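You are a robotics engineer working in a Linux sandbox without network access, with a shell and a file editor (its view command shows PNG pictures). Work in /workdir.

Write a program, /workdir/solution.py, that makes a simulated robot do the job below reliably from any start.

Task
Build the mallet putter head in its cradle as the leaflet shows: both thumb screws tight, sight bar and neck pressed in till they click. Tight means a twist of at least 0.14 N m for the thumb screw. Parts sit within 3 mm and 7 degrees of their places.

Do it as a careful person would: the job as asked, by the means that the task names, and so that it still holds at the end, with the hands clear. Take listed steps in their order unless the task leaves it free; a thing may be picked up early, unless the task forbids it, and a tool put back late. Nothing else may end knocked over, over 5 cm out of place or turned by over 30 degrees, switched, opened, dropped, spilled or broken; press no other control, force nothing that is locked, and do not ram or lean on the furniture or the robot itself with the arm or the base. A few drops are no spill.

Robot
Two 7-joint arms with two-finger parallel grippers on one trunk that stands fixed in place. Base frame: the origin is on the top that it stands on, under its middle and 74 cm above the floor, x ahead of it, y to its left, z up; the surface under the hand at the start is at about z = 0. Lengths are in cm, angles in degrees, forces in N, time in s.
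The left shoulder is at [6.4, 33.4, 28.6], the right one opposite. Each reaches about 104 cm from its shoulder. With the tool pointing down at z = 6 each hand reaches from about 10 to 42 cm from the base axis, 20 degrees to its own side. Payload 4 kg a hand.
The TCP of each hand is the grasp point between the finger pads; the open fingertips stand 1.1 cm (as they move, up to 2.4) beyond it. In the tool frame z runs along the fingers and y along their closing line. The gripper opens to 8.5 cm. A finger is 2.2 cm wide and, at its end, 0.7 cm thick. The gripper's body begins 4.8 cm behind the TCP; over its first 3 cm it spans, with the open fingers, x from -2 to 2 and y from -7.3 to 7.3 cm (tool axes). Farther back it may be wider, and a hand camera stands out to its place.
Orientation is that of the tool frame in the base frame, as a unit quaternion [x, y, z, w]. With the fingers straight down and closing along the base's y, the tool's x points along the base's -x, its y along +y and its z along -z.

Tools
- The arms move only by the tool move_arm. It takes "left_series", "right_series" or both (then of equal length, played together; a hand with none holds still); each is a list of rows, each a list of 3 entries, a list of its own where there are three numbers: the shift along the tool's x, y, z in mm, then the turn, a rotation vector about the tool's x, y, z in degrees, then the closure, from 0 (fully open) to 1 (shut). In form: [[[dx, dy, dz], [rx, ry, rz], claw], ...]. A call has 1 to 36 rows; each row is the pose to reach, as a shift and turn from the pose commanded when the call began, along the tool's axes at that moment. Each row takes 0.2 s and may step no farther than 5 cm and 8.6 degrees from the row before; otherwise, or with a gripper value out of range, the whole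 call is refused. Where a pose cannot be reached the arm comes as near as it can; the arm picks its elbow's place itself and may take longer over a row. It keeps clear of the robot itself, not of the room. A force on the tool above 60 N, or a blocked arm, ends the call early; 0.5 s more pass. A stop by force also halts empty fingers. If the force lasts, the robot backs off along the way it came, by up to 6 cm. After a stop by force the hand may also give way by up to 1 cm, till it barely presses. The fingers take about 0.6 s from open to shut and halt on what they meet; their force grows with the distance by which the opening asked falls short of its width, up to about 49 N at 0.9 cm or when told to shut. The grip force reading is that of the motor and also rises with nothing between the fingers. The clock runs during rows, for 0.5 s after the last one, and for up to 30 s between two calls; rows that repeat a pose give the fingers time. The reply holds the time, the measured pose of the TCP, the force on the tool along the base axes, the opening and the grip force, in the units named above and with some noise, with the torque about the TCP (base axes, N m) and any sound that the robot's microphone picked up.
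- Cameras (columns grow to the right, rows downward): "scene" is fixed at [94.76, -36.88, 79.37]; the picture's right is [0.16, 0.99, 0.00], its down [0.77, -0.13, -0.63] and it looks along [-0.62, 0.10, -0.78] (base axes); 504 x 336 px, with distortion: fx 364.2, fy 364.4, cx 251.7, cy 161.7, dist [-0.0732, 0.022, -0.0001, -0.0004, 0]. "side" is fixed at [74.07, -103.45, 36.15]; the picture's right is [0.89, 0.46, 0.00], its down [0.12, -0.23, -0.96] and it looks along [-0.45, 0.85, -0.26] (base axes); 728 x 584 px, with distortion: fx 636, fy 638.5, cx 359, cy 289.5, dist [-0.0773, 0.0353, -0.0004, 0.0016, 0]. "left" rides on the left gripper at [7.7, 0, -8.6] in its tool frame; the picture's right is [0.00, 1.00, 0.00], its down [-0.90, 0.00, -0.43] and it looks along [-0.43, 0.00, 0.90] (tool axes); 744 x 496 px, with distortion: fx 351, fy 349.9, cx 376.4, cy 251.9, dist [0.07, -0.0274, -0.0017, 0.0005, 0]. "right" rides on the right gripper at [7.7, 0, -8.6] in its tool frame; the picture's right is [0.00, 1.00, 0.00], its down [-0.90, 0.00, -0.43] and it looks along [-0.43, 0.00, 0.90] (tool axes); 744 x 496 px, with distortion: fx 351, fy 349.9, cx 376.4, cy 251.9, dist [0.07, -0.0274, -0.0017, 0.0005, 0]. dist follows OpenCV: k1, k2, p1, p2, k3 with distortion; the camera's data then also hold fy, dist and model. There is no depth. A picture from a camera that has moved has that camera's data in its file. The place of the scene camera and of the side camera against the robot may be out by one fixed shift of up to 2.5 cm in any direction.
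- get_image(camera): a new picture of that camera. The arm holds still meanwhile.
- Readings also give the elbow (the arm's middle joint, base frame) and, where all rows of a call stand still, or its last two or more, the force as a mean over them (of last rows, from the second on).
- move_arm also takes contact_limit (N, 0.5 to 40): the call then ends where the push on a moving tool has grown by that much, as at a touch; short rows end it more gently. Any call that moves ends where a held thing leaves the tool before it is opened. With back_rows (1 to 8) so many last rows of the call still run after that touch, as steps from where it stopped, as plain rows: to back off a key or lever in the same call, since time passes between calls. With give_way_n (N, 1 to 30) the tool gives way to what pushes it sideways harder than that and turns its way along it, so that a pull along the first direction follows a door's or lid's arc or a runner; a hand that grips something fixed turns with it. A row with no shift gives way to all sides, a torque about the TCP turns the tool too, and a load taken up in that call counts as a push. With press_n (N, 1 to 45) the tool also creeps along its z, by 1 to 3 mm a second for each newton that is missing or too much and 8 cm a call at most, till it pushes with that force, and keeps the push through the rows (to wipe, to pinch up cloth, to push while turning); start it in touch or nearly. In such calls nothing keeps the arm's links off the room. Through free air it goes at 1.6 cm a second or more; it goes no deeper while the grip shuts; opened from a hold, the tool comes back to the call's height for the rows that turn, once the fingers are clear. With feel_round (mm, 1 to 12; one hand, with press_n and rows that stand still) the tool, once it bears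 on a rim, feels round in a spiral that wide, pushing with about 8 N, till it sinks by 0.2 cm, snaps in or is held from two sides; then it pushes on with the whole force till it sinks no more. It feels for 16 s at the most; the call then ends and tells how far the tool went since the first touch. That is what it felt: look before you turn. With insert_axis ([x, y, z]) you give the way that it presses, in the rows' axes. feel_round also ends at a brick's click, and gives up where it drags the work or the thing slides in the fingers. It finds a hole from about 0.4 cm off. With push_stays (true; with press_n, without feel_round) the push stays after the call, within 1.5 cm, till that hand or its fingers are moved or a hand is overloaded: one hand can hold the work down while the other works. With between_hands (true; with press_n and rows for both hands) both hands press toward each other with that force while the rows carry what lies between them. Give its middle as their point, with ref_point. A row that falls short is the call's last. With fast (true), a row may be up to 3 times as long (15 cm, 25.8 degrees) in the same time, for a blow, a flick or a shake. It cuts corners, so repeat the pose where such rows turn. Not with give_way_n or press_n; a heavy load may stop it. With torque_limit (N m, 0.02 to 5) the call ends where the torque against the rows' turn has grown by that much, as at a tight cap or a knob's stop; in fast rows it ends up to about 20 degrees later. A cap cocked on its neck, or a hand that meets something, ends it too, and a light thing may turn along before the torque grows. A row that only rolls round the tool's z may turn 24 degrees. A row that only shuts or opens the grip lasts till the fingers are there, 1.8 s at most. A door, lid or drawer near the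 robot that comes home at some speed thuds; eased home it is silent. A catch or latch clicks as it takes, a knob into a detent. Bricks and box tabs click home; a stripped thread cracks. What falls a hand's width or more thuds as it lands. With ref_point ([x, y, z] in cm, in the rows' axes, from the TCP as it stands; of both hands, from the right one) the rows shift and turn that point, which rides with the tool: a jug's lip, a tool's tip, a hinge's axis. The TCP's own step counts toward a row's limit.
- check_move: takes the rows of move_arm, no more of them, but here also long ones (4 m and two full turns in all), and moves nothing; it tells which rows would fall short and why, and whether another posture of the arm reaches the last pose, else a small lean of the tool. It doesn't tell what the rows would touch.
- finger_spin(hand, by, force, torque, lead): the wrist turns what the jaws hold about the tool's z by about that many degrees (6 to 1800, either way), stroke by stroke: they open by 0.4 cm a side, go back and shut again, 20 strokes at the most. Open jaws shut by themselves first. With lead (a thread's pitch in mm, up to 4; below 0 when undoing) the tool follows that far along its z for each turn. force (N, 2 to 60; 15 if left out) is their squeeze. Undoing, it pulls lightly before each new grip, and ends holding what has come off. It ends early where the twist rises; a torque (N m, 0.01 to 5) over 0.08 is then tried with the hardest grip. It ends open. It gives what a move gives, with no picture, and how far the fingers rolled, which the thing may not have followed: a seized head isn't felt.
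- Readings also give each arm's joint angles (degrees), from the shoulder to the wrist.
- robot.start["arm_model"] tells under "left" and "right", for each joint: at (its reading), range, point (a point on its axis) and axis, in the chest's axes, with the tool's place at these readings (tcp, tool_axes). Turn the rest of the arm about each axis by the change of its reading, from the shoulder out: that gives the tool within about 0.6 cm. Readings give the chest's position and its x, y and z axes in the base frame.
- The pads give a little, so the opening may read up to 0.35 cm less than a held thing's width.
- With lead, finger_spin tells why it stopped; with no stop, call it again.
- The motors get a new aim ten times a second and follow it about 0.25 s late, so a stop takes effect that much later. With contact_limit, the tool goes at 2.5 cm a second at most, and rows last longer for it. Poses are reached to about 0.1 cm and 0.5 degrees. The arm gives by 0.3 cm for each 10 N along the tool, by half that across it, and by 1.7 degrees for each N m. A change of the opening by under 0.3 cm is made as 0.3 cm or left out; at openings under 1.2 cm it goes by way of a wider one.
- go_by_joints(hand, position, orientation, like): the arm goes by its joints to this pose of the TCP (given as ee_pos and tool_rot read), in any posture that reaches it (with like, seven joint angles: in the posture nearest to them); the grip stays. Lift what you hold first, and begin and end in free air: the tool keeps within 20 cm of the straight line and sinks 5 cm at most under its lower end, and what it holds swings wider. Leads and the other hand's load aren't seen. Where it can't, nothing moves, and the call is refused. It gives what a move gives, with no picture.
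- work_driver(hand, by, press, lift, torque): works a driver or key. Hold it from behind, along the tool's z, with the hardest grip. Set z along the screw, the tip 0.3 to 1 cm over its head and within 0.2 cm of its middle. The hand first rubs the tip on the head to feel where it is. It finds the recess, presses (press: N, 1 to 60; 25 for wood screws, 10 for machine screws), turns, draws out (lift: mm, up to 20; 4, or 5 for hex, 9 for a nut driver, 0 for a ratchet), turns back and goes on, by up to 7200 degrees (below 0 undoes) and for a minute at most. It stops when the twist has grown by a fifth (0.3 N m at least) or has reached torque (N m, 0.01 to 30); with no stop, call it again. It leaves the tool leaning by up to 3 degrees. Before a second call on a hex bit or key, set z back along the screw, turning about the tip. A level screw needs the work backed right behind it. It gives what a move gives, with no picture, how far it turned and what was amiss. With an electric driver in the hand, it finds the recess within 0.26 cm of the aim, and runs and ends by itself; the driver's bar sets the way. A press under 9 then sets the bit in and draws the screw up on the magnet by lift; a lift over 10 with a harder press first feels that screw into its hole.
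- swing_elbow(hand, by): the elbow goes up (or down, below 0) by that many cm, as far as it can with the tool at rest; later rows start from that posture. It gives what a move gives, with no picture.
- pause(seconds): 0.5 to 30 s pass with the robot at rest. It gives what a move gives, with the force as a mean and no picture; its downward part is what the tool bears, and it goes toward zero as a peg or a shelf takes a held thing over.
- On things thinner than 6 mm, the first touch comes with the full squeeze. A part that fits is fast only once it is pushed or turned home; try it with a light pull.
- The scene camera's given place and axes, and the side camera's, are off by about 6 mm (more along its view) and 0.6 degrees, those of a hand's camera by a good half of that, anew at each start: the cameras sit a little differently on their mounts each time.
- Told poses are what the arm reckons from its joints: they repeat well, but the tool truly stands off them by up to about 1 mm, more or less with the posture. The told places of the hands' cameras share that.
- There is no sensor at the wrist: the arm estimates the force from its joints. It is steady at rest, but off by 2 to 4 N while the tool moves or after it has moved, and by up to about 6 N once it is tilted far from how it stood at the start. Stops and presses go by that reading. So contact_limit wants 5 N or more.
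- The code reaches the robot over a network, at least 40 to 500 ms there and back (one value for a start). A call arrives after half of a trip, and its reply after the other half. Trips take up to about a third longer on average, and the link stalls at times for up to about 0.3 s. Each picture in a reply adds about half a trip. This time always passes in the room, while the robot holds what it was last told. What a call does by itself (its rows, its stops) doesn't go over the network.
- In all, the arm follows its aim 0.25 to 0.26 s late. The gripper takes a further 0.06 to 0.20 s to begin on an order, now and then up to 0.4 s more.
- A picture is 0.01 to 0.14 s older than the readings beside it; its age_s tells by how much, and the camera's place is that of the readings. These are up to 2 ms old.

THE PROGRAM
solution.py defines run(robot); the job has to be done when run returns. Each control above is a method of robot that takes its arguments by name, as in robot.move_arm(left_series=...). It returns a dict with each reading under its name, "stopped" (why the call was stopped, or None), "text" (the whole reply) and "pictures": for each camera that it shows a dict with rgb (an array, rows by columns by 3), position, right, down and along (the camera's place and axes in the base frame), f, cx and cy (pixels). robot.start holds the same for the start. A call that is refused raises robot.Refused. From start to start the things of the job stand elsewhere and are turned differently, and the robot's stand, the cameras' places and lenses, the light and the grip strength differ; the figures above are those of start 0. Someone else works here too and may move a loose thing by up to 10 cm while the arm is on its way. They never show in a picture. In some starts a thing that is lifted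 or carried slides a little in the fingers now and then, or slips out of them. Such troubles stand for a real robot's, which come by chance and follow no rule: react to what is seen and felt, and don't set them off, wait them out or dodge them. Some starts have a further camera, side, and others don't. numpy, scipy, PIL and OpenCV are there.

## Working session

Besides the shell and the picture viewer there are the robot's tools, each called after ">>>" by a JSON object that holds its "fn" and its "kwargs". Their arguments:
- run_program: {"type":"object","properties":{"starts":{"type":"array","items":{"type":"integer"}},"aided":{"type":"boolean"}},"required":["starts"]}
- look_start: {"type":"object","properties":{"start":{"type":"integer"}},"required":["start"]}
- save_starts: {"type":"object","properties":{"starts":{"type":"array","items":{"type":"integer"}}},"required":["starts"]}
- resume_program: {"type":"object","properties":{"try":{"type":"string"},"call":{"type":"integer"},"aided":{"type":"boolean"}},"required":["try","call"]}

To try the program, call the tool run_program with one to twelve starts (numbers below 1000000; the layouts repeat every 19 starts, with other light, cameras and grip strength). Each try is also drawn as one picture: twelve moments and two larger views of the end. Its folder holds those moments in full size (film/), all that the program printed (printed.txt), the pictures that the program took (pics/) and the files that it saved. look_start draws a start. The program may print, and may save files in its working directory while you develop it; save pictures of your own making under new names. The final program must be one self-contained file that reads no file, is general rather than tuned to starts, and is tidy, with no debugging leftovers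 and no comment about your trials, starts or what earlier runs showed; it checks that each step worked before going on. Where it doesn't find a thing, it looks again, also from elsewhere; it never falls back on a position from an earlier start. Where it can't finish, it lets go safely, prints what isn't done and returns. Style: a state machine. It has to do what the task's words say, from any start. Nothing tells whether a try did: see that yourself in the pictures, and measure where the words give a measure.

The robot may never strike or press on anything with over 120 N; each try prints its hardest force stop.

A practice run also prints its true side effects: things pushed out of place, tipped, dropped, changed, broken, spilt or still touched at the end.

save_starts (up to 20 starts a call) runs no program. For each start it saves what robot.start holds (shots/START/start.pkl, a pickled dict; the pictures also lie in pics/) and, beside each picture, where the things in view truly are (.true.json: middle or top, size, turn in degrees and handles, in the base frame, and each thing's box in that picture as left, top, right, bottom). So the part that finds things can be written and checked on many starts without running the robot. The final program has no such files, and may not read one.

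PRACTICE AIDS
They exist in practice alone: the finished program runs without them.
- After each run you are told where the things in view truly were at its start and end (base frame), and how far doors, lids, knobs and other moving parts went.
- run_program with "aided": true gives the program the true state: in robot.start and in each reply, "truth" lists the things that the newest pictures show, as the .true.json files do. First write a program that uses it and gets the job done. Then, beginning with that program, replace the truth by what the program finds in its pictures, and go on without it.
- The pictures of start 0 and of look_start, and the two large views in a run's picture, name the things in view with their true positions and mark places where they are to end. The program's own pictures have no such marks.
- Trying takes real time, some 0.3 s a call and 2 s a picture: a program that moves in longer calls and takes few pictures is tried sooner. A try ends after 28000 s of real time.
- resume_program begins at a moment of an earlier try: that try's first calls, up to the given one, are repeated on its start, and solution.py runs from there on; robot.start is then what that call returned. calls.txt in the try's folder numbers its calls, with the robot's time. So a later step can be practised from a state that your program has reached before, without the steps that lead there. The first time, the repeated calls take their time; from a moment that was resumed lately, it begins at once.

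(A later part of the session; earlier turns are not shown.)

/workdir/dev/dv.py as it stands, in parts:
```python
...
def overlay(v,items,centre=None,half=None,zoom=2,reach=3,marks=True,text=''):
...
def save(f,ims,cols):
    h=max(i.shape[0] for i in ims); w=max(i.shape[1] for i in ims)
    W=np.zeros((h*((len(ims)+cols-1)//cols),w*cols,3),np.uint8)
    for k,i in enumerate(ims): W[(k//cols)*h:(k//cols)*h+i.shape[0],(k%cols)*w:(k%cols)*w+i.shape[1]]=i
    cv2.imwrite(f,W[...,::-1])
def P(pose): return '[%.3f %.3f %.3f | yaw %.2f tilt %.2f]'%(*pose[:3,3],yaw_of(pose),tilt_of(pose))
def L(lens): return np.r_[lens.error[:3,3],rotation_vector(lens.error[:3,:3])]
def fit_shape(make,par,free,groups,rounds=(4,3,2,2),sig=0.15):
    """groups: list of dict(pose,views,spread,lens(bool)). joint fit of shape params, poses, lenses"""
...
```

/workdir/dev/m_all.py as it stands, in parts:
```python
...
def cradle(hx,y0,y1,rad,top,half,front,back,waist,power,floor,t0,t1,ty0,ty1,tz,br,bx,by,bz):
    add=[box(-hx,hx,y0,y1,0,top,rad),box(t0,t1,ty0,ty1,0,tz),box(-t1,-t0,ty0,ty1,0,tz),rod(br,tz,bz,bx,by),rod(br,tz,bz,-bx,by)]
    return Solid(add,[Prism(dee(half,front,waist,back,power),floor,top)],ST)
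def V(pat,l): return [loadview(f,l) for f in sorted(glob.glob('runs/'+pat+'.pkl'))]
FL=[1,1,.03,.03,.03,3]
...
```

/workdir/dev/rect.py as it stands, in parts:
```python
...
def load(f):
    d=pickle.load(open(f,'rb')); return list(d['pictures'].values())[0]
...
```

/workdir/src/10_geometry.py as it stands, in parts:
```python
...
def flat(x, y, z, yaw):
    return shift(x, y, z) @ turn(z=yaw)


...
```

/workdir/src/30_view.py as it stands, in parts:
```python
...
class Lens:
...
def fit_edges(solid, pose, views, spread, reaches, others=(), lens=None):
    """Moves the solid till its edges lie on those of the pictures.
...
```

```bash
cd /workdir && cat dev/dv.py dev/m_all.py dev/m_body.py dev/kin0.py dev/x2.py dev/xlib.py dev/rect.py dev/mont.py
```

```text
"""dev helpers: exec the src files into this namespace"""
import glob, pickle, sys, os, json, time
for _f in sorted(glob.glob('/workdir/src/*.py')): exec(compile(open(_f).read(),_f,'exec'))
np.set_printoptions(linewidth=200,suppress=True,precision=3)
def loadview(f,lens,opening=8.5):
    d=pickle.load(open(f,'rb')); v=View(list(d['pictures'].values())[0],lens,opening); v.name=f.split('/')[-1][:-4]; return v
def overlay(v,items,centre=None,half=None,zoom=2,reach=3,marks=True,text=''):
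    im=cv2.resize(v.rgb,None,fx=zoom,fy=zoom,interpolation=cv2.INTER_CUBIC)
    Z=lambda p:tuple(int(round(a)) for a in (np.array(p)+.5)*zoom-.5)
    for solid,pose in items:
        pts,px,n=v.model_edges(solid,pose)
        if len(pts)<2: continue
        off,s=v.find_edges(px,n,reach)
        for p,o,t in zip(px,off,edge_trust(s)):
            cv2.circle(im,Z(p),1,((0,255,0) if abs(o)<.7 else (255,255,0) if abs(o)<1.4 else (255,0,0)) if t>.3 and marks else (255,0,255),-1)
    if centre is not None:
        c=Z(v.project(np.array(centre,float))); h=[int(a*zoom) for a in np.broadcast_to(half,2)]
        im=cv2.copyMakeBorder(im,h[1],h[1],h[0],h[0],cv2.BORDER_CONSTANT)
        c=np.clip(c,0,[v.rgb.shape[1]*zoom,v.rgb.shape[0]*zoom]).astype(int)
        im=im[c[1]:c[1]+2*h[1],c[0]:c[0]+2*h[0]].copy()
    cv2.putText(im,getattr(v,'name','')+' '+text,(2,12),0,.42,(255,255,0))
    return im
def save(f,ims,cols):
    h=max(i.shape[0] for i in ims); w=max(i.shape[1] for i in ims)
    W=np.zeros((h*((len(ims)+cols-1)//cols),w*cols,3),np.uint8)
    for k,i in enumerate(ims): W[(k//cols)*h:(k//cols)*h+i.shape[0],(k%cols)*w:(k%cols)*w+i.shape[1]]=i
    cv2.imwrite(f,W[...,::-1])
def P(pose): return '[%.3f %.3f %.3f | yaw %.2f tilt %.2f]'%(*pose[:3,3],yaw_of(pose),tilt_of(pose))
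def L(lens): return np.r_[lens.error[:3,3],rotation_vector(lens.error[:3,:3])]
def fit_shape(make,par,free,groups,rounds=(4,3,2,2),sig=0.15):
    """groups: list of dict(pose,views,spread,lens(bool)). joint fit of shape params, poses, lenses"""
    par=dict(par); par0=dict(par)
    for reach in rounds:
        solid=make(**par); S0,cr=solid.edges(); dS=[]
        for k in free:
            for e in (2e-4,-2e-4):
                S1,_=make(**{**par,k:par[k]+e}).edges()
                if S1.shape==S0.shape and np.abs(S1-S0)[:,0].max()<.01: break
            else: print('param',k,'changes sampling'); S1=S0
            dS.append((S1[:,0]-S0[:,0])/e)
        dS=np.array(dS); from scipy.spatial import cKDTree; tree=cKDTree(S0[:,0])
        n=len(free); N=n+12*len(groups); H=np.zeros((N,N)); b=np.zeros(N); allg=[]
        for gi,g in enumerate(groups):
            pose=g['pose']; centre=apply(pose,solid.centre)
            for v in g['views']:
                pts,px,nr=v.model_edges(solid,pose,g.get('others',()))
                if len(pts)<4: continue
                off,st=v.find_edges(px,nr,reach); idx=tree.query(pts)[1]
                world=apply(pose,pts); cam=v.pose; local=apply(inverse(cam),world)
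                sl=nr*v.focal/local[:,2:]; sl=np.c_[sl,-(sl*local[:,:2]).sum(1)/local[:,2]]; push=sl@cam[:3,:3].T
                J=np.zeros((len(pts),N))
                if n: J[:,:n]=np.einsum('kij,ij->ik',dS[:,idx]@pose[:3,:3].T,push)
                J[:,n+12*gi:n+12*gi+12]=np.c_[push,np.radians(cross(world-centre,push)),-sl,-np.radians(cross(local,sl))]
                w=edge_trust(st)/(1+(off/(.35*reach))**2)**2
                H+=J.T@(J*w[:,None]); b+=J.T@(w*off); allg.append(off[edge_trust(st)>.5])
        st=np.r_[[1/sig**2]*n,np.concatenate([1/np.r_[g['spread'],([.4]*3+[.5]*3 if g.get('lens') else [1e-6]*6)]**2 for g in groups])]
        b[:n]-=st[:n]*np.array([par[k]-par0[k] for k in free])
        for gi,g in enumerate(groups):
            i=n+12*gi
            if g.get('lens'): b[i+6:i+12]-=st[i+6:i+12]*L(g['views'][0].lens)
            if 'z' in g: b[i+2]-=st[i+2]*(g['pose'][2,3]-g['z'])
        step=np.linalg.solve(H+np.diag(st),b)
        for k,s in zip(free,step): par[k]+=s
        for gi,g in enumerate(groups):
            s=step[n+12*gi:n+12*gi+12]; c=apply(g['pose'],solid.centre)
            g['pose']=shift(*c+s[:3])@turn(*s[3:6])@shift(*-c)@g['pose']
            l=g['views'][0].lens; l.error=l.error@shift(*s[6:9])@turn(*s[9:])
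    sd=np.sqrt(np.diag(np.linalg.inv(H+np.diag(st))))
    print('median |gap| %.2f'%np.median(np.abs(np.concatenate(allg))),{k:'%.3f(%.3f)'%(par[k],s) for k,s in zip(free,sd)})
    return par,make(**par)
import sys; sys.path.insert(0,'/workdir/dev')
from dv import *
ST=0.2371
def body(half,front,back,waist,power,deck,top,lipy,sb,sx,sy,ox,sz):
    add=[Prism(dee(half,lipy,waist,back,power),0,deck),box(-half,half,front,lipy,0,top,.2)]
    cut=[box(-sx,sx,sy,sb,sz,deck),box(-sx,sx,sy,lipy,deck,top),box(-ox,ox,front,sy,sz,top),box(-1.2,1.2,-1.9,2.7,.4,deck,0.3),box(3.45,4.55,-4.25,-3.15,.4,deck)]
    for s in (-1,1): cut+=[rod(.95,.4,deck,s*4.1,-1.8),rod(.95,.4,deck,s*3.1,2.8),rod(.325,.5,deck,s*3.3,.5)]
    return Solid(add,cut,ST)
def crown(half,front,back,waist,power,t,r,hr,cx,c0,c1,n0,n1,ny):
    cut=[box(-cx,cx,c0,c1,0,t,.15),box(n0,n1,front,ny,0,t)]
    for s in (-1,1): cut+=[rod(r,0,t,s*4.1,-1.8),rod(r,0,t,s*3.1,2.8),rod(hr,0,t,s*3.3,.5)]
    return Solid([Prism(dee(half,front,waist,back,power),0,t)],cut,ST)
def cradle(hx,y0,y1,rad,top,half,front,back,waist,power,floor,t0,t1,ty0,ty1,tz,br,bx,by,bz):
    add=[box(-hx,hx,y0,y1,0,top,rad),box(t0,t1,ty0,ty1,0,tz),box(-t1,-t0,ty0,ty1,0,tz),rod(br,tz,bz,bx,by),rod(br,tz,bz,-bx,by)]
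    return Solid(add,[Prism(dee(half,front,waist,back,power),floor,top)],ST)
def V(pat,l): return [loadview(f,l) for f in sorted(glob.glob('runs/'+pat+'.pkl'))]
FL=[1,1,.03,.03,.03,3]
if __name__=='__main__':
    l1,l6,r5=Lens(),Lens(),Lens()
    par=dict(half=5.6,front=-5.1,back=5.1,waist=-1.25,power=2.79,deck=1.8,top=2.6,lipy=-4.42,sb=-4.35,sx=2.77,sy=-4.98,ox=2.41,sz=.45)
    G=[dict(pose=flat(30.68,15.43,0,-96.5),views=V('005_start1/body*',l1),spread=FL,lens=1,z=0),
       dict(pose=flat(27.55,9.93,0,-168),views=V('007_start6/body*',l6),spread=FL,lens=1,z=0)]
    S=body(**par)
    for g in G: g['pose'],sc=fit_edges(S,g['pose'],g['views'],g['spread'],(12,9,6,4,3),lens=g['views'][0].lens)
    par,S=fit_shape(body,par,[k for k in par if k not in('deck',)],G,(4,3,3,2,2,2))
    for g in G: print(P(g['pose']),L(g['views'][0].lens))
    ims=[overlay(v,[(S,g['pose'])],apply(g['pose'],[0,-4.7,1.5]),(95,70),4) for g,ks in zip(G,((1,5),(3,))) for v in [g['views'][k] for k in ks]]
    par=dict(half=5.6,front=-4.35,back=5.1,waist=-1.25,power=2.79,t=.8,r=.76,hr=.41,cx=1.52,c0=-2.2,c1=3.05,n0=3.4,n1=4.6,ny=-3.1)
    g=dict(pose=flat(37.8,38.7,0,-127)@shift(y=-.38),views=V('005_start1/crown*',l1),spread=FL,lens=0,z=0)
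    g['pose'],sc=fit_edges(crown(**par),g['pose'],g['views'],[1,1,.1,.1,.1,3],(12,9,6,4,3)); g['spread']=[1,1,.1,.1,.1,3]
    par,S=fit_shape(crown,par,list(par),[g],(4,3,3,2,2,2)); print(P(g['pose']),sc)
    ims.append(overlay(g['views'][0],[(S,g['pose'])],g['pose'][:3,3],(165,130),2.3))
    par=dict(hx=7.2,y0=-6.7,y1=6.7,rad=.8,top=1.6,half=5.66,front=-5.16,back=5.16,waist=-1.25,power=2.79,floor=.8,t0=7.2,t1=9.0,ty0=-1.1,ty1=1.1,tz=.3,br=.45,bx=8.1,by=0,bz=.6)
    G=[dict(pose=flat(32.5,-8.0,0,-90),views=V('007_start6/cradle*',l6),spread=FL,lens=0,z=0),dict(pose=flat(31,-16,0,-45),views=V('007_start5/cradle*',r5),spread=FL,lens=1,z=0)]
    S=cradle(**par)
    for g,(x,y,a) in zip(G,((31,-9,-90),(31,-16,-45))):
        best=max((fit_edges(S,flat(x+dx,y+dy,0,a),g['views'][:2],FL,(20,12,8,4,3)) for dx in (-2,0,2) for dy in (-2,0,2)),key=lambda r:r[1])
        g['pose'],sc=fit_edges(S,best[0],g['views'],FL,(8,6,4,3),lens=g['views'][0].lens if g['lens'] else None); print(P(g['pose']),sc)
    par,S=fit_shape(cradle,par,[k for k in par if k not in('t0','y0')],G,(5,4,3,3,2,2,2))
    for g in G: print(P(g['pose']),L(g['views'][0].lens)); ims.append(overlay(g['views'][1],[(S,g['pose'])],g['pose'][:3,3],(165,130),2.3))
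    pickle.dump({'1l':l1.error,'6l':l6.error,'5r':r5.error},open('tmp/lens.pk','wb'))
    save('tmp/a.png',ims,2)
import sys; sys.path.insert(0,'/workdir/dev')
from dv import *
def body(half,front,back,waist,power,deck,top,lipy,sx,sy,ox,sz,r,fx,fy,rx,ry,pd,hx,hy,hr,cx,c0,c1,cd,nx,ny,nh,nd):
    add=[Prism(dee(half,lipy,waist,back,power),0,deck),box(-half,half,front,lipy,0,top)]
    cut=[box(-sx,sx,sy,lipy,sz,top),box(-ox,ox,front,sy,sz,top),box(-cx,cx,c0,c1,cd,deck,0.3),box(nx-nh,nx+nh,ny-nh,ny+nh,nd,deck)]
    for s in (-1,1): cut+=[rod(r,pd,deck,s*fx,fy),rod(r,pd,deck,s*rx,ry),rod(hr,.5,deck,s*hx,hy)]
    return Solid(add,cut)
par=dict(half=5.6,front=-5.1,back=5.1,waist=-1,power=2.7,deck=1.8,top=2.6,lipy=-4.4,sx=2.78,sy=-4.98,ox=2.4,sz=.4,r=.95,fx=4.1,fy=-1.8,rx=3.1,ry=2.8,pd=.4,hx=3.3,hy=.5,hr=.33,cx=1.2,c0=-1.9,c1=2.7,cd=.5,nx=4.1,ny=-3.7,nh=.55,nd=.6)
if __name__=='__main__':
    l1,l6=Lens(),Lens()
    G=[dict(pose=flat(30.7,15.5,0,-97),views=[loadview(f,l1) for f in sorted(glob.glob('runs/005_start1/body*.pkl'))],spread=[1,1,.1,.1,.1,3],lens=1),
       dict(pose=flat(27.5,10,0,-168),views=[loadview(f,l6) for f in sorted(glob.glob('runs/007_start6/body*.pkl'))],spread=[1,1,.1,.1,.1,3],lens=1)]
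    S=body(**par)
    for g in G:
        t=time.time(); g['pose'],sc=fit_edges(S,g['pose'],g['views'],g['spread'],(12,9,6,4,3),lens=g['views'][0].lens); print(P(g['pose']),sc,L(g['views'][0].lens),time.time()-t)
    par,S=fit_shape(body,par,[k for k in par if k not in('back','half','deck')],G,(5,4,3,3,2,2,2))
    for g in G: print(P(g['pose']),L(g['views'][0].lens))
    pickle.dump({'1l':l1.error,'6l':l6.error},open('tmp/lens.pk','wb'))
    save('tmp/a.png',[overlay(v,[(S,g['pose'])],apply(g['pose'],[0,0,1.5]),(160,135),2.3) for g,ks in zip(G,((0,1),(0,2))) for v in [g['views'][k] for k in ks]],2)
class Kin:
    def __init__(s,start,h):
        m=start['arm_model'][h]; C=np.array(start['chest axes'],float).T; c=np.array(start['chest position'],float)
        s.at=np.array(m['at']); s.lim=np.array(m['range'])
        s.pt=np.array(m['point'])@C.T+c; s.ax=np.array(m['axis'])@C.T; s.ax/=np.linalg.norm(s.ax,axis=1)[:,None]
        s.tcp=C@np.array(m['tcp'])+c; s.R=Rot.from_matrix(C@np.array(m['tool_axes']).T).as_matrix()
    def fk(s,q):
        R=np.eye(3); t=np.zeros(3); P=[];A=[]
        Rs=Rot.from_rotvec(s.ax*(np.array(q)-s.at)[:,None],degrees=True).as_matrix()
        for i in range(7):
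            P.append(R@s.pt[i]+t); A.append(R@s.ax[i])
            t=t+R@(s.pt[i]-Rs[i]@s.pt[i]); R=R@Rs[i]
        return R@s.tcp+t,R@s.R,np.array(P),np.array(A)
    def ik(s,p,R,q,it=60):
        q=np.array(q,float)
        for k in range(it):
            t,Rt,P,A=s.fk(q)
            e=np.r_[p-t,30*Rot.from_matrix(R@Rt.T).as_rotvec()]
            if np.linalg.norm(e)<0.02: return q
            J=np.vstack([np.cross(A,t-P).T,30*A.T])
            d=np.degrees(J.T@np.linalg.solve(J@J.T+4*np.eye(6),e))
            d*=min(1,25/np.abs(d).max())
            q=np.clip(q+d,s.lim[:,0]+3,s.lim[:,1]-3)
        return None
    def best(s,p,R,n=40):
        rng=np.random.default_rng(0); out=[]
        for k in range(n):
            q0=np.array([rng.uniform(-120,120),rng.uniform(0,60),rng.uniform(-40,40),rng.uniform(50,130),0,rng.uniform(30,90),rng.uniform(-170,170)])
            q=s.ik(np.array(p,float),R,q0)
            if q is not None:
                P=s.fk(q)[2]; out.append((P[3,2]-0.3*max(0,abs(q[6])-150)-0.1*abs(q[2]),q))
        return max(out,key=lambda a:a[0])[1] if out else None
def campose(c,target,yaw):
    c=np.array(c,float); z=np.array(target,float)-c; z/=np.linalg.norm(z)
    x=Rz(yaw)@np.array([0,1.,0]); x-=z*(x@z); x/=np.linalg.norm(x)
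    Rc=np.array([x,np.cross(z,x),z]).T
    R=Rot.from_matrix(Rc@CAMR.T).as_matrix()
    return c-R@CAMP,R
def follow(x,h,poses):
    while poses:
        p0,R0=x.pose(h); rows=[]; lp,lR=p0,R0; q0=x.last[h+'_joint angles']
        while poses and len(rows)<30:
            p,R=poses[0]; rv=Rot.from_matrix(lR.T@R).as_rotvec(degrees=True)
            f=min(1,4.6/max(1e-6,np.linalg.norm(p-lp)),7.8/max(1e-6,np.linalg.norm(rv)))
            p,R=lp+(p-lp)*f,lR@Rv(rv*f); v=Rot.from_matrix(R0.T@R).as_rotvec(degrees=True)
            if np.linalg.norm(v)>150: break
            if f==1: poses=poses[1:]
            rows.append([list(R0.T@(p-p0)*10),list(v),x.claw[h]]); lp,lR=p,R
        t0=x.last['time']; x.last=x.r.move_arm(**{h+'_series':rows})
        LOG.append((h,q0,p0,R0,rows,x.last[h+'_joint angles'],x.last['time']-t0,x.last['text']))
        pickle.dump(LOG,open('log.pk','wb'))
def jgo(x,h,p,R,K):
    p=np.array(p,float); q=K[h].best(p,R,20)
    if q is None: print('no ik',p); return False
    q0=np.array(x.last[h+'_joint angles']); poses=[]; lp,lR=x.pose(h); prev=None
    for t in np.linspace(0,1,300)[1:]:
        a,B=K[h].fk(q0+(q-q0)*t)[:2]
        if np.linalg.norm(a-lp)>4.2 or np.degrees(Rot.from_matrix(lR.T@B).magnitude())>7.2: poses.append(prev); lp,lR=prev
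        prev=(a,B)
    poses.append((p,R)); follow(x,h,poses)
    e=x.pose(h)[0]-p
    print('  jgo want q',np.round(q),'got',np.round(x.last[h+'_joint angles']),'err',np.round(e,2),x.last['stopped'])
    return np.linalg.norm(e)<1
def visit(x,h,K,p,R,name,up):
    p=np.array(p,float)
    if K[h].best(p,R,20) is None: print('no ik',name); return
    x.rel(h,[0,0,max(0,up-x.pose(h)[0][2])])
    if jgo(x,h,p+[0,0,max(0,up-p[2])],R,K):
        x.go(h,p,R,hold=1); x.pic(h,name)
def orbit(x,h,K,tgt,name,yaws,dist=14,tilt=0,up=12):
    for y in yaws:
        R=Rz(y)@DOWN@Rv([0,tilt,0]); a=R@CAMR[:,2]
        visit(x,h,K,np.array(tgt)-a*dist-R@CAMP,R,f'{name}_{y}_{tilt}',up)
import numpy as np, pickle, time, json
from scipy.spatial.transform import Rotation as Rot
DOWN=np.diag([-1.,1,-1])
def Rz(a): return Rot.from_euler('z',a,degrees=True).as_matrix()
def Rv(v): return Rot.from_rotvec(np.asarray(v,float),degrees=True).as_matrix()
CAMP=np.array([7.7,0,-8.6]); CAMR=np.array([[0,1,0],[-0.902,0,-0.4316],[-0.4316,0,0.902]]).T
LOG=[]
class X:
    def __init__(s,robot):
        s.r=robot; s.last=robot.start; s.claw={'left':0.,'right':0.}; s.n=0
        for h in s.claw:
            o=s.last[h+'_opening']; s.claw[h]=0. if o>8.3 else (1.0 if s.last[h+'_finger_force']>10 else float(np.clip(1-o/8.5,0,1)))
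    def pose(s,h):
        return np.array(s.last[h+'_ee_pos'],float),Rot.from_quat(s.last[h+'_tool_rot']).as_matrix()
    def go(s,h,p,R=None,claw=None,step=4.5,ang=8,hold=0,**kw):
        p0,R0=s.pose(h); p=np.array(p,float)
        if R is None: R=R0
        if claw is not None: s.claw[h]=claw
        rv=Rot.from_matrix(R0.T@R).as_rotvec(degrees=True); d=R0.T@(p-p0)
        n=int(max(1,np.ceil(np.linalg.norm(d)/step),np.ceil(np.linalg.norm(rv)/ang)))
        rows=[[list(d*10*k/n),list(rv*k/n),s.claw[h]] for k in range(1,n+1)]
        rows+=[rows[-1]]*hold
        if len(rows)>36:
            s.go(h,(p+p0)/2,R0@Rv(rv/2),claw,step,ang,**kw); return s.go(h,p,R,claw,step,ang,hold,**kw)
        s.last=s.r.move_arm(**{h+'_series':rows},**kw)
        return s.last
    def rel(s,h,d,**kw):
        p,R=s.pose(h); return s.go(h,p+np.array(d,float),R,**kw)
    def show(s,h,tag=''):
        l=s.last; print(tag,'t',l['time'],h,l[h+'_ee_pos'],'F',l[h+'_force'],'T',l[h+'_ft_torque'],'open',l[h+'_opening'],l[h+'_finger_force'],'stop',l['stopped'],'q',l[h+'_joint angles'])
    def pic(s,cam,name=None):
        r=s.r.get_image(camera=cam); s.n+=1
        d={k:v for k,v in r.items()}
        pickle.dump(d,open(f'{name or "p%03d"%s.n}.pkl','wb'))
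        return r
    def camgo(s,h,c,target,yaw):
        c=np.array(c,float); z=np.array(target,float)-c; z/=np.linalg.norm(z)
        x=Rz(yaw)@np.array([0,1.,0]); x-=z*(x@z); x/=np.linalg.norm(x)
        Rc=np.array([x,np.cross(z,x),z]).T
        R=Rc@CAMR.T; R=Rot.from_matrix(R).as_matrix()
        return s.go(h,c-R@CAMP,R)
import numpy as np, cv2, pickle
from scipy.spatial.transform import Rotation as Rot
def load(f):
    d=pickle.load(open(f,'rb')); return list(d['pictures'].values())[0]
def proj(p,P):
    R=np.array([p['right'],p['down'],p['along']]); X=(P-p['position'])@R.T
    x,y=X[...,0]/X[...,2],X[...,1]/X[...,2]; r=x*x+y*y; k1,k2,p1,p2,k3=p['dist']
    g=1+k1*r+k2*r*r
    return np.stack([p['cx']+p['f']*(x*g+2*p1*x*y+p2*(r+2*x*x)),p['cy']+p['fy']*(y*g+p1*(r+2*y*y)+2*p2*x*y)],-1)
def rect(p,o,ex,ey,half,s=50,grid=True):
    a=np.arange(-half[0],half[0],1/s); b=np.arange(half[1],-half[1],-1/s)
    P=np.array(o)+a[None,:,None]*np.array(ex)+b[:,None,None]*np.array(ey)
    uv=proj(p,P).astype(np.float32); im=cv2.remap(p['rgb'],uv[...,0],uv[...,1],cv2.INTER_CUBIC)
    if grid:
        g=im.copy()
        for k in range(-int(half[0]),int(half[0])+1):
            x=int((k+half[0])*s); cv2.line(g,(x,0),(x,9999),(255,255,0) if k else (255,0,0),1); cv2.putText(im,str(k),(x+2,12),0,.4,(255,0,255))
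        for k in range(-int(half[1]),int(half[1])+1):
            y=int((half[1]-k)*s); cv2.line(g,(0,y),(9999,y),(255,255,0) if k else (255,0,0),1); cv2.putText(im,str(k),(2,y-2),0,.4,(255,0,255))
        im=cv2.addWeighted(im,.7,g,.3,0)
    return im
def ax(y): a=np.radians(y); return np.array([np.cos(a),np.sin(a),0]),np.array([-np.sin(a),np.cos(a),0])
def save(f,ims,cols):
    h=max(i.shape[0] for i in ims); w=max(i.shape[1] for i in ims)
    W=np.zeros((h*((len(ims)+cols-1)//cols),w*cols,3),np.uint8)
    for k,i in enumerate(ims): W[(k//cols)*h:(k//cols)*h+i.shape[0],(k%cols)*w:(k%cols)*w+i.shape[1]]=i
    cv2.imwrite(f,W[...,::-1])
import sys
from PIL import Image, ImageDraw
def mont(files,out,cols=2,scale=1.0,crop=None):
    ims=[Image.open(f).convert('RGB') for f in files]
    if crop: ims=[i.crop(crop) for i in ims]
    w=int(max(i.size[0] for i in ims)*scale); h=int(max(i.size[1] for i in ims)*scale)
    W=Image.new('RGB',(w*cols,h*((len(ims)+cols-1)//cols)))
    for k,(i,f) in enumerate(zip(ims,files)):
        i=i.resize((int(i.size[0]*scale),int(i.size[1]*scale)),Image.LANCZOS)
        ImageDraw.Draw(i).text((3,3),f.split('/')[-1],fill=(255,255,0))
        W.paste(i,((k%cols)*w,(k//cols)*h))
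    W.save(out)
if __name__=='__main__':
    a=sys.argv[1:]; crop=None
    if a[0].startswith('c='): crop=tuple(map(int,a[0][2:].split(','))); a=a[1:]
    mont(a[3:],a[0],int(a[1]),float(a[2]),crop)
```

View /workdir/start0/pics/000_scene.png

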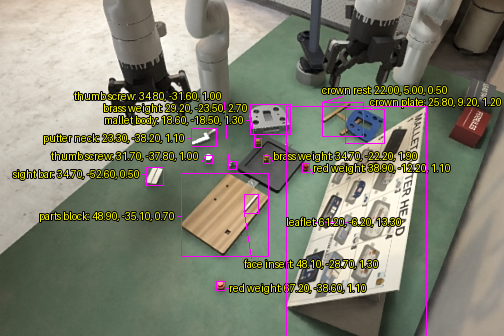

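```bash
cd /workdir && ls shots/0 shots/0/pics && cat shots/0/pics/000_scene.true.json | head -c 5000; ls runs/007_start5 runs/007_start6 runs/006_start6 runs/005_start1 runs/003_start2
```

```text
shots/0:
pics
start.pkl

shots/0/pics:
000_left.json
000_left.png
000_left.true.json
000_right.json
000_right.png
000_right.true.json
000_scene.json
000_scene.png
000_scene.true.json
000_side.json
000_side.png
000_side.true.json
{"time_s": 0.0, "things": [{"name": "mallet body", "centre": [18.6, -18.5, 1.3], "size": [11.2, 10.2, 2.6], "yaw": 90.0, "tilt": 0, "foot_top_z": [0.0, 2.6], "box": [250, 104, 290, 134]}, {"name": "face insert", "centre": [48.1, -28.7, 1.3], "size": [5.4, 0.5, 2.2], "yaw": -45.0, "tilt": 0, "foot_top_z": [0.2, 2.4], "box": [244, 194, 258, 213]}, {"name": "brass weight", "centre": [34.7, -22.2, 1.9], "size": [1.8, 1.8, 2.2], "yaw": 34.0, "tilt": 0, "foot_top_z": [0.8, 3.0], "box": [263, 155, 269, 163]}, {"name": "brass weight", "centre": [29.2, -23.5, 2.7], "size": [1.8, 1.8, 2.2], "yaw": 97.0, "tilt": 0, "foot_top_z": [1.6, 3.8], "box": [254, 138, 261, 147]}, {"name": "red weight", "centre": [67.2, -38.6, 1.1], "size": [1.8, 1.8, 2.2], "yaw": 92.0, "tilt": 0, "foot_top_z": [0.0, 2.2], "box": [216, 281, 225, 290]}, {"name": "red weight", "centre": [38.9, -12.2, 1.1], "size": [1.8, 1.8, 2.2], "yaw": -117.0, "tilt": 0, "foot_top_z": [0.0, 2.2], "box": [302, 163, 309, 172]}, {"name": "crown plate", "centre": [25.8, 9.2, 1.2], "size": [11.2, 9.4, 0.8], "yaw": 137.0, "tilt": 8, "foot_top_z": [0.0, 2.4], "box": [345, 109, 384, 143]}, {"name": "thumb screw", "centre": [34.8, -31.6, 1.0], "size": [2.0, 2.0, 2.0], "yaw": -32.0, "tilt": 90, "foot_top_z": [-0.4, 2.4], "box": [228, 161, 236, 169]}, {"name": "thumb screw", "centre": [31.7, -37.8, 1.0], "size": [2.0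, 2.0, 2.0], "yaw": -50.0, "tilt": 0, "foot_top_z": [0.0, 2.1], "box": [205, 155, 212, 163]}, {"name": "sight bar", "centre": [34.7, -52.6, 0.5], "size": [2.9, 5.1, 1.0], "yaw": 68.0, "tilt": 0, "foot_top_z": [0.0, 1.0], "box": [146, 167, 163, 185]}, {"name": "putter neck", "centre": [23.3, -38.2, 1.1], "size": [2.2, 2.7, 8.2], "yaw": 163.0, "tilt": 90, "foot_top_z": [0.0, 2.2], "box": [191, 128, 216, 146]}, {"name": "leaflet", "centre": [61.2, -6.2, 13.3], "size": [42.0, 19.3, 26.5], "yaw": -32.0, "tilt": 0, "foot_top_z": [0.0, 26.5], "box": [286, 106, 426, 342]}, {"name": "parts block", "centre": [48.9, -35.1, 0.7], "size": [19.0, 13.0, 1.4], "yaw": -45.0, "tilt": 0, "foot_top_z": [0.0, 1.4], "box": [181, 173, 268, 256]}, {"name": "crown rest", "centre": [22.0, 5.0, 0.5], "size": [12.4, 8.2, 1.0], "yaw": -59.0, "tilt": 0, "foot_top_z": [0.0, 1.0], "box": [322, 102, 363, 136]}]}runs/003_start2:
calls.txt
film
film.png
p001.pkl
p002.pkl
p003.pkl
p004.pkl
p005.pkl
p006.pkl
p007.pkl
p008.pkl
p009.pkl
p010.pkl
p011.pkl
p012.pkl
p013.pkl
p014.pkl
p015.pkl
pics
printed.txt
solution.py

runs/005_start1:
body_-60_0.pkl
body_-60_0.png
body_0_0.pkl
body_0_0.png
body_0_25.pkl
body_0_25.png
body_100_0.pkl
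body_100_0.png
body_170_0.pkl
body_170_0.png
body_90_25.pkl
body_90_25.png
calls.txt
cradle_-90_0.pkl
cradle_-90_0.png
cradle_0_0.pkl
cradle_0_0.png
cradle_90_0.pkl
cradle_90_0.png
crown_-90_0.pkl
crown_-90_0.png
crown_0_0.pkl
crown_0_0.png
crown_0_25.pkl
crown_0_25.png
crown_170_0.pkl
crown_170_0.png
crown_90_0.pkl
crown_90_0.png
film
film.png
leaf_-10_-6.pkl
leaf_-10_-6.png
leaf_-10_5.pkl
leaf_-10_5.png
leaf_10_-6.pkl
leaf_10_-6.png
leaf_10_5.pkl
leaf_10_5.png
pics
printed.txt
screw_-90_0.pkl
screw_-90_0.png
screw_170_-35.pkl
screw_170_-35.png
screw_170_0.pkl
screw_170_0.png
solution.py

runs/006_start6:
calls.txt
film
film.png
hand_135.pkl
hand_135.png
hand_180.pkl
hand_180.png
hand_225.pkl
hand_225.png
hand_270.pkl
hand_270.png
hand_90.pkl
hand_90.png
hand_c0.3.pkl
hand_c0.3.png
hand_c0.6.pkl
hand_c0.6.png
hand_c0.8.pkl
hand_c0.8.png
hand_c1.0.pkl
hand_c1.0.png
handr_135.pkl
handr_135.png
handr_180.pkl
handr_180.png
handr_225.pkl
handr_225.png
handr_270.pkl
handr_270.png
handr_90.pkl
handr_90.png
neck_-100_-35.pkl
neck_-100_-35.png
neck_-125_0.pkl
neck_-125_0.png
neck_115_0.pkl
neck_115_0.png
neck_180_0.pkl
neck_180_0.png
neck_45_0.pkl
neck_45_0.png
pics
printed.txt
sight_180_0.pkl
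sight_180_0.png
sight_90_0.pkl
sight_90_0.png
solution.py

runs/007_start5:
calls.txt
cradle_135_0.pkl
cradle_135_0.png
cradle_180_0.pkl
cradle_180_0.png
cradle_45_0.pkl
cradle_45_0.png
cradle_90_0.pkl
cradle_90_0.png
film
film.png
insert_141_0.pkl
insert_141_0.png
insert_231_0.pkl
insert_231_0.png
insert_51_-30.pkl
insert_51_-30.png
insert_51_0.pkl
insert_51_0.png
leaf_-11_-7.pkl
leaf_-11_-7.png
leaf_-11_4.pkl
leaf_-11_4.png
leaf_0_-7.pkl
leaf_0_-7.png
leaf_0_4.pkl
leaf_0_4.png
leaf_11_-7.pkl
leaf_11_-7.png
leaf_11_4.pkl
leaf_11_4.png
log.pk
neck_-129_0.pkl
neck_-129_0.png
neck_-39_-35.pkl
neck_-39_-35.png
neck_-39_0.pkl
neck_-39_0.png
neck_100_-35.pkl
neck_100_-35.png
neck_100_0.pkl
neck_100_0.png
neck_10_-35.pkl
neck_10_-35.png
neck_141_0.pkl
neck_141_0.png
neck_51_-35.pkl
neck_51_-35.png
neck_51_0.pkl
neck_51_0.png
pics
printed.txt
red_-90_0.pkl
red_-90_0.png
red_180_0.pkl
red_180_0.png
red_40_-35.pkl
red_40_-35.png
red_90_0.pkl
red_90_0.png
screw_180_0.pkl
screw_180_0.png
screw_90_0.pkl
screw_90_0.png
solution.py

runs/007_start6:
body_-130_0.pkl
body_-130_0.png
body_0_0.pkl
body_0_0.png
body_180_0.pkl
body_180_0.png
body_90_0.pkl
body_90_0.png
calls.txt
cradle_-130_0.pkl
cradle_-130_0.png
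cradle_0_0.pkl
cradle_0_0.png
cradle_180_0.pkl
cradle_180_0.png
cradle_90_0.pkl
cradle_90_0.png
film
film.png
log.pk
pics
printed.txt
sight_-100_-35.pkl
sight_-100_-35.png
solution.py
```

```bash
cd /workdir && cat > dev/tab.py <<'E'
import json,glob
sh={'mallet body':'B','face insert':'I','brass weight':'Wb','red weight':'Wr','crown plate':'C','thumb screw':'S','sight bar':'Sb','putter neck':'N','leaflet':'L','parts block':'Bl','crown rest':'R'}
def things(s):
    T=[]
    for f in sorted(glob.glob(f'/workdir/shots/{s}/pics/*.true.json')):
        for t in json.load(open(f))['things']:
            if not any(u['name']==t['name'] and u['centre']==t['centre'] for u in T): T.append(t)
    return T
if __name__=='__main__':
  for s in range(19):
    T=things(s); T.sort(key=lambda t:list(sh).index(t['name']) if t['name'] in sh else 99)
    print(s,' '.join('%s(%.0f,%.0f,%.1f|%d%s)'%(sh.get(t['name'],t['name']),*t['centre'],t['yaw'],'/%d'%t['tilt'] if t['tilt'] else '') for t in T))
E
python3 dev/tab.py
```

```text
0 B(19,-18,1.3|90) I(48,-29,1.3|-45) Wb(35,-22,1.9|34) Wb(29,-24,2.7|97) Wr(67,-39,1.1|92) Wr(39,-12,1.1|-117) C(26,9,1.2|137/8) S(35,-32,1.0|-32/90) S(32,-38,1.0|-50) Sb(35,-53,0.5|68) N(23,-38,1.1|163/90) L(61,-6,13.3|-32) Bl(49,-35,0.7|-45) R(22,5,0.5|-59)
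1 B(31,16,1.3|-97) I(30,-21,1.3|-91) Wb(13,-15,1.1|-172) Wb(27,-9,1.7|14/90) Wr(35,-21,1.1|-132) Wr(20,-11,2.7|93) C(38,39,0.4|-127) S(14,9,1.0|-89) S(37,-9,1.0|134) Sb(32,-42,0.5|-169) N(7,-15,1.1|-21/90) L(53,2,13.3|-82) Bl(26,-26,0.7|-91) R(28,30,0.5|-90) ferrules carton(67,40,2.8|-93)
2 B(14,-13,1.3|-121) I(32,-42,1.3|-87) Wb(28,-10,1.1|24) Wb(19,-44,1.1|75) Wr(37,-30,1.1|86) Wr(19,-26,1.1|-71) C(34,24,1.0|151/6) S(37,-34,1.0|-1) S(38,-10,1.0|149) Sb(27,-25,2.1|11) N(40,-21,1.1|139/90) L(56,-23,13.3|-95) Bl(29,-47,0.7|-87) R(33,14,0.5|-90) ferrules carton(72,25,2.8|-93) masking tape(70,-63,1.3|-90)
3 B(22,3,1.3|111) I(38,-33,1.3|-101) Wb(25,-12,2.7|-99) Wb(39,-18,1.1|-29) Wr(16,-38,1.1|-138) Wr(19,-8,1.1|-117) C(39,38,0.4|0) S(40,-7,1.0|-51) S(33,-19,0.8|-5/57) Sb(27,-19,1.4|-115/28) N(9,-15,1.1|-46/90) L(56,-21,13.3|-90) Bl(33,-37,0.7|-101) R(33,24,0.5|-90) masking tape(70,-53,1.3|-90) mug(58,-73,4.8|-50)
4 B(14,-18,1.3|-96) I(54,-32,1.3|-54) Wb(25,-6,1.1|156) Wb(66,-36,1.1|149) Wr(51,-53,1.1|-162) Wr(40,-40,1.1|-14) C(15,14,1.1|99/5) S(32,-9,1.0|106) S(29,-26,1.0|-66) Sb(34,-38,0.5|-31) N(21,-29,1.1|25/90) L(52,-3,13.3|-49) Bl(54,-39,0.7|-54)
5 B(17,-4,1.3|57) I(46,-27,1.3|-39) Wb(54,-21,1.1|22) Wb(56,-26,1.1|-95) Wr(44,-47,1.1|21) Wr(43,-15,1.1|121) C(0,19,1.2|0/7) S(30,-2,1.0|70) S(40,-22,1.0|130/180) Sb(29,-38,0.5|-157) N(53,-34,4.3|-39/3) L(42,6,13.3|-43) Bl(47,-33,0.7|-39) masking tape(87,-16,1.3|-45)
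6 B(28,10,1.3|-168) I(38,-31,1.3|-97) Wb(29,-8,1.9|24) Wb(20,-25,1.1|6) Wr(17,-40,1.1|177) Wr(42,-12,1.1|53) C(24,38,0.4|-27) S(26,-22,1.0|-10) S(40,-2,1.0|166) Sb(21,-7,0.5|-169) N(21,-18,1.1|-25/90) L(58,-3,13.3|-98) Bl(34,-36,0.7|-97) R(33,24,0.5|-90) masking tape(70,-53,1.3|-90)
7 B(13,-17,1.3|-54) I(35,-51,1.3|-91) Wb(25,-32,2.7|-99) Wb(25,-28,2.7|99) Wr(41,-52,1.1|48) Wr(31,-28,1.9|47) C(32,8,1.1|148/9) S(14,-34,1.0|96) S(20,-35,1.0|76) Sb(18,-51,0.5|141) N(39,-38,1.1|121/90) L(58,-21,13.3|-78) Bl(31,-56,0.7|-91) R(28,1,0.5|-107)
8 B(20,10,1.3|-79) I(32,-30,1.3|-91) Wb(20,-2,1.1|109) Wb(22,-18,0.9|-118/90) Wr(22,-14,0.9|176/90) Wr(21,-9,0.9|68/90) C(35,23,1.2|73/10) S(32,2,1.0|-88/180) S(9,-26,1.0|41) Sb(15,-22,0.5|-143) N(43,-28,1.1|136/90) L(58,-12,13.3|-84) Bl(28,-35,0.7|-91) R(40,21,0.5|-108) masking tape(70,-53,1.3|-90) mug(58,-73,4.8|-50)
9 B(31,17,1.3|132) I(34,-18,1.3|-90) Wb(22,3,1.1|-5) Wb(27,-2,1.9|-49) Wr(17,-28,1.1|-134) Wr(30,-9,1.9|33) C(26,42,1.0|15/7) S(44,-24,1.0|-141) S(39,-9,1.0|20) Sb(26,-29,1.9|0) N(13,-18,1.1|-25/90) L(58,8,13.3|-81) Bl(30,-23,0.7|-90) R(33,34,0.5|-90)
10 B(15,9,1.3|44) I(34,-32,1.3|-89) Wb(17,-36,1.1|-38) Wb(28,-16,2.7|-95) Wr(40,-44,1.1|80) Wr(40,-36,1.1|-180) C(48,18,0.4|-62) S(35,-21,1.0|-74) S(19,-9,1.0|-66) Sb(40,-6,0.5|-147) N(10,-20,1.1|-106/90) L(57,-22,13.3|-97) Bl(30,-37,0.7|-89) mug(58,-73,4.8|-50) masking tape(70,-53,1.3|-90) shaft shims carton(72,-70,2.8|-95)
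11 B(28,-7,1.3|105) I(51,-32,1.3|-37) Wb(42,-27,1.9|118) Wb(41,-45,1.1|-26) Wr(45,-19,1.1|-157) Wr(24,-25,1.1|109) C(6,-16,0.4|146) S(26,-32,1.0|174) S(62,-20,1.0|102) Sb(28,-39,0.5|-138) N(40,-52,1.1|-173/90) L(49,4,13.3|-46) Bl(53,-38,0.7|-37)
12 B(23,-5,1.3|-106) I(40,-41,1.3|-123) Wb(26,-23,1.7|82/90) Wb(16,-32,1.1|3) Wr(19,-38,1.1|176) Wr(32,-10,1.1|78) C(41,20,1.0|49/5) S(42,-22,1.0|103) S(42,-28,1.0|-73) Sb(34,-16,2.1|48) N(15,-20,1.1|159/90) L(57,-17,13.3|-92) Bl(34,-43,0.7|-123) R(33,14,0.5|-90)
13 B(15,2,1.3|-159) I(35,-30,1.3|-94) Wb(43,-7,1.1|122) Wb(36,-15,2.7|-177) Wr(27,-9,1.9|-109) Wr(28,-14,1.9|-158) C(26,34,0.9|33/6) S(21,-9,1.0|-73) S(41,-31,1.0|150) Sb(8,-22,0.5|-148) N(40,-9,1.1|140/90) L(58,-13,13.3|-86) Bl(31,-34,0.7|-94) R(33,24,0.5|-90) masking tape(70,-53,1.3|-90)
14 B(17,17,1.3|72) I(34,-30,1.3|-93) Wb(19,-14,1.1|128) Wb(31,-9,1.9|-75) Wr(42,-36,1.1|-168) Wr(39,-20,1.1|103) C(34,21,1.2|80/8) S(35,-2,1.0|84) S(38,-15,1.0|29) Sb(28,-19,1.0|-93/11) N(16,-32,1.1|-65/90) L(57,-19,13.3|-95) Bl(30,-35,0.7|-93) R(34,29,0.5|-114) masking tape(70,-53,1.3|-90) mug(58,-73,4.8|-50)
15 B(21,-10,1.3|-144) I(47,-36,1.3|-31) Wb(38,-18,1.9|-134) Wb(35,-36,1.1|33) Wr(34,-19,1.9|61) Wr(26,-18,1.1|127) C(19,21,0.4|120) S(18,-23,1.0|158) S(38,-30,1.0|-90) Sb(43,-24,2.1|161) N(55,-29,1.1|148/90) L(59,-4,13.3|-52) Bl(49,-42,0.7|-31)
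16 B(16,-3,1.3|65) I(44,-24,1.3|-45) Wb(33,-22,0.9|-37/90) Wb(23,-13,1.9|-154) Wr(28,-26,1.1|-65) Wr(50,-22,1.1|-128) C(27,17,0.4|137) S(35,-39,1.0|-82) S(47,-13,1.0|-20) Sb(37,-15,2.1|149) N(32,-1,1.1|164/90) L(53,-0,13.3|-45) Bl(44,-30,0.7|-45)
17 B(12,3,1.3|96) I(33,-27,1.3|-88) Wb(20,-16,1.1|-139) Wb(44,-34,1.1|139) Wr(41,-43,1.1|-21) Wr(35,-1,0.9|-81/90) C(24,25,1.0|-170/5) S(41,-12,1.0|109) S(39,-18,1.0|-97) Sb(18,-38,0.5|141) N(12,-14,1.1|163/90) L(56,-3,13.3|-95) Bl(29,-32,0.7|-88) R(33,24,0.5|-90) mug(58,-73,4.8|-50) masking tape(70,-53,1.3|-90)
18 B(19,3,1.3|15) I(29,-39,1.3|-100) Wb(35,-20,1.1|135) Wb(36,-40,1.1|31) Wr(21,-25,1.1|-145) Wr(24,-18,1.9|24) C(7,18,0.4|-46) S(36,-6,1.0|175) S(37,-30,1.0|-35) Sb(12,-13,0.5|41) N(33,-26,1.1|170/90) L(52,-17,13.3|-94) Bl(24,-43,0.7|-100) masking tape(65,-58,1.3|-90) mug(53,-78,4.8|-50) shaft shims carton(67,-75,2.8|-95)
```

```bash
cd /workdir && python3 dev/mont.py tmp/a.png 4 0.98 $(for s in 1 2 3 4 6 7 8 9 10 11 12 13; do echo shots/$s/pics/000_scene.png; done)
```

```text
(no output)
```

View /workdir/tmp/a.png

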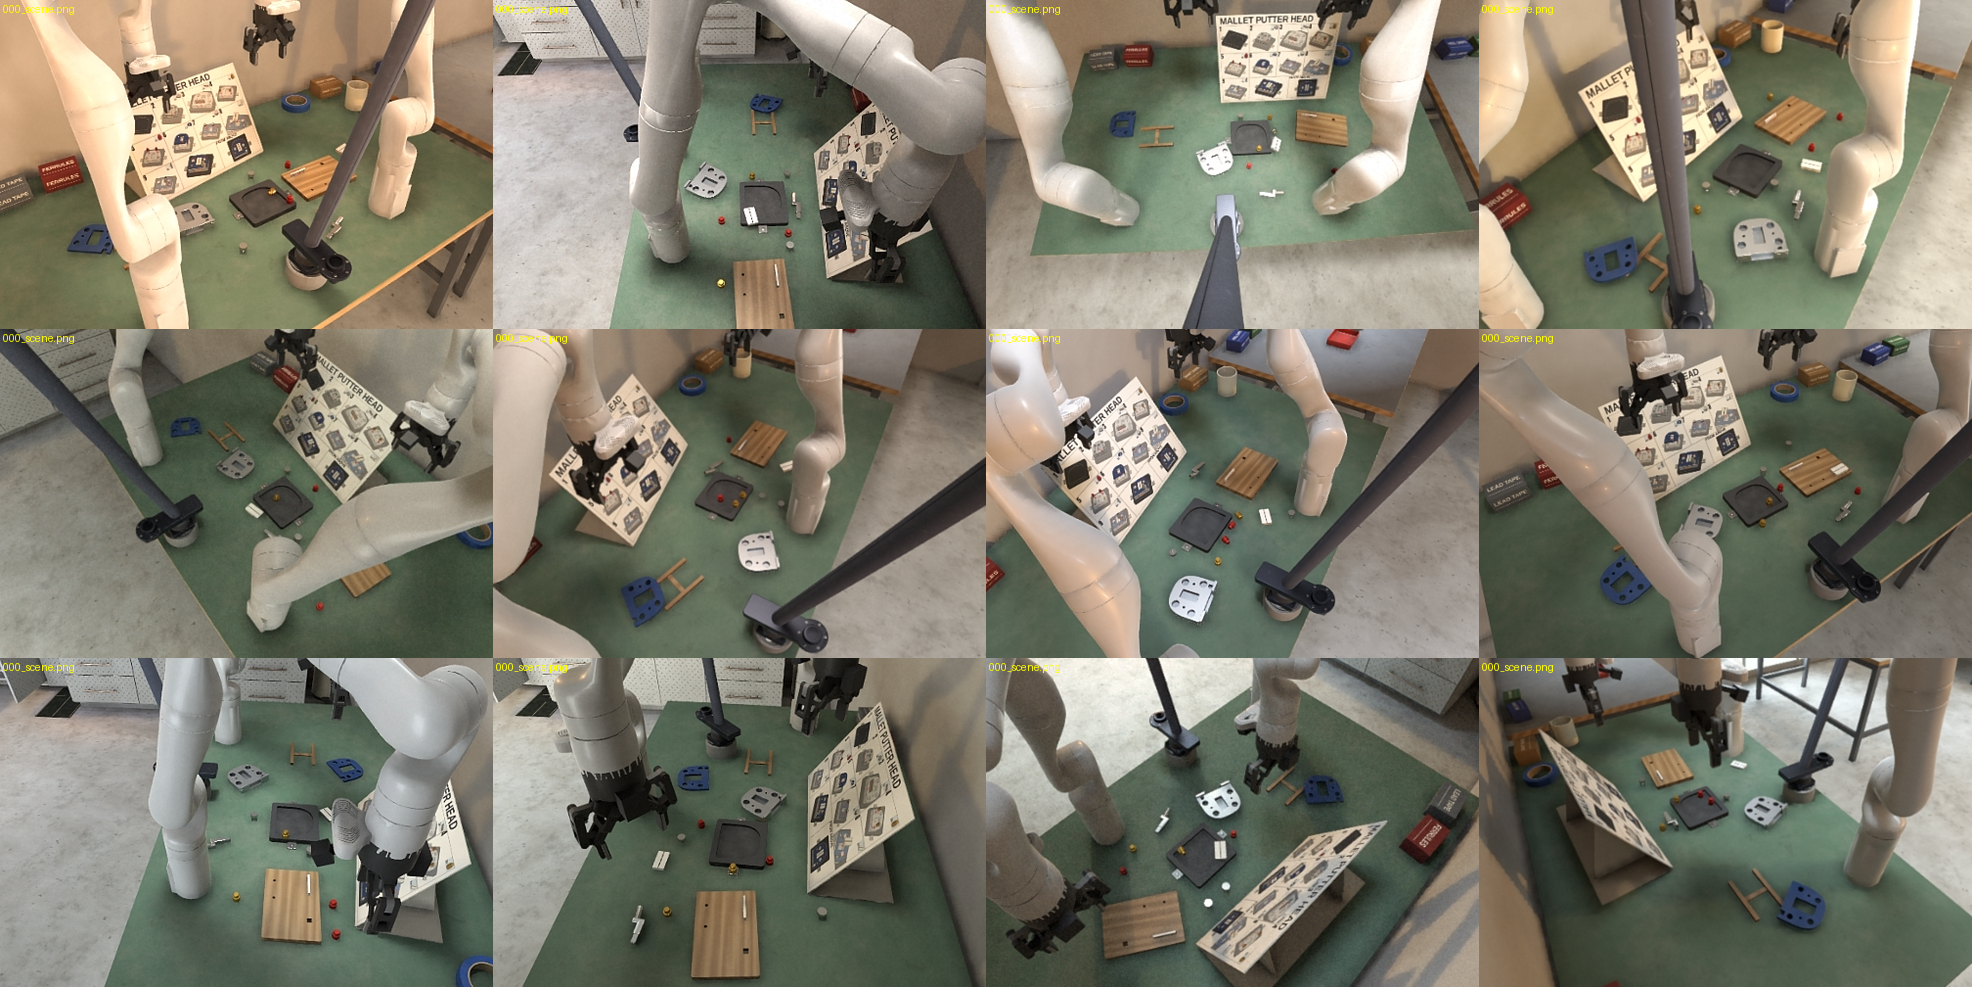

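```bash
cd /workdir && cat > dev/m2.py <<'E'
import sys; sys.path.insert(0,'/workdir/dev')
from m_all import *
D=pickle.load(open('tmp/lens.pk','rb')); l6=Lens(); l6.error=D['6l']; l1=Lens(); l1.error=D['1l']; r5=Lens()
par=dict(hx=7.2,y0=-6.7,y1=6.7,rad=.8,top=1.6,half=5.7,front=-5.2,back=5.2,waist=-1.3,power=2.8,floor=.8,t0=7.2,t1=9.4,ty0=-1.5,ty1=.7,tz=.3,br=.5,bx=8.4,by=-.45,bz=.6)
S=cradle(**par)
G=[dict(pose=flat(30.55,-10.03,0,-90),views=V('007_start6/cradle*',l6),spread=FL,lens=0,z=0),dict(pose=flat(28.3,-14.4,0,-45),views=V('007_start5/cradle*',r5),spread=FL,lens=1,z=0)]
for g in G:
    g['pose'],sc=fit_edges(S,g['pose'],g['views'],FL,(14,10,8,6,4,3),lens=g['views'][0].lens if g['lens'] else None); print(P(g['pose']),sc)
par,S=fit_shape(cradle,par,[k for k in par if k not in('t0','y0')],G,(5,4,3,3,2,2,2))
ims=[]
for g in G:
    print(P(g['pose']),L(g['views'][0].lens))
    for k in (1,2): ims.append(overlay(g['views'][k],[(S,g['pose'])],g['pose'][:3,3],(200,150),2.3))
D['5r']=r5.error; pickle.dump(D,open('tmp/lens.pk','wb'))
save('tmp/a.png',ims,2)
E
python3 dev/m2.py
```

```text
[30.499 -10.034 -0.005 | yaw -90.00 tilt 0.01] 0.6984166291420015
[28.566 -13.802 -0.004 | yaw -44.62 tilt 0.00] 0.7346137476132901
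median |gap| 0.22 {'hx': '7.179(0.004)', 'y1': '6.653(0.007)', 'rad': '0.808(0.018)', 'top': '1.598(0.022)', 'half': '5.695(0.004)', 'front': '-5.225(0.005)', 'back': '5.160(0.008)', 'waist': '-1.336(0.074)', 'power': '2.769(0.023)', 'floor': '0.859(0.023)', 't1': '9.328(0.007)', 'ty0': '-1.689(0.009)', 'ty1': '0.642(0.009)', 'tz': '0.496(0.025)', 'br': '0.459(0.006)', 'bx': '8.429(0.009)', 'by': '-0.482(0.009)', 'bz': '0.705(0.033)'}
[30.539 -10.033 0.009 | yaw -90.01 tilt 0.02] [ 0.221  0.051  0.154  0.409 -0.172 -0.244]
[28.598 -13.785 -0.003 | yaw -44.56 tilt 0.03] [-0.298  0.52  -0.591 -0.349  0.177  0.15 ]
```

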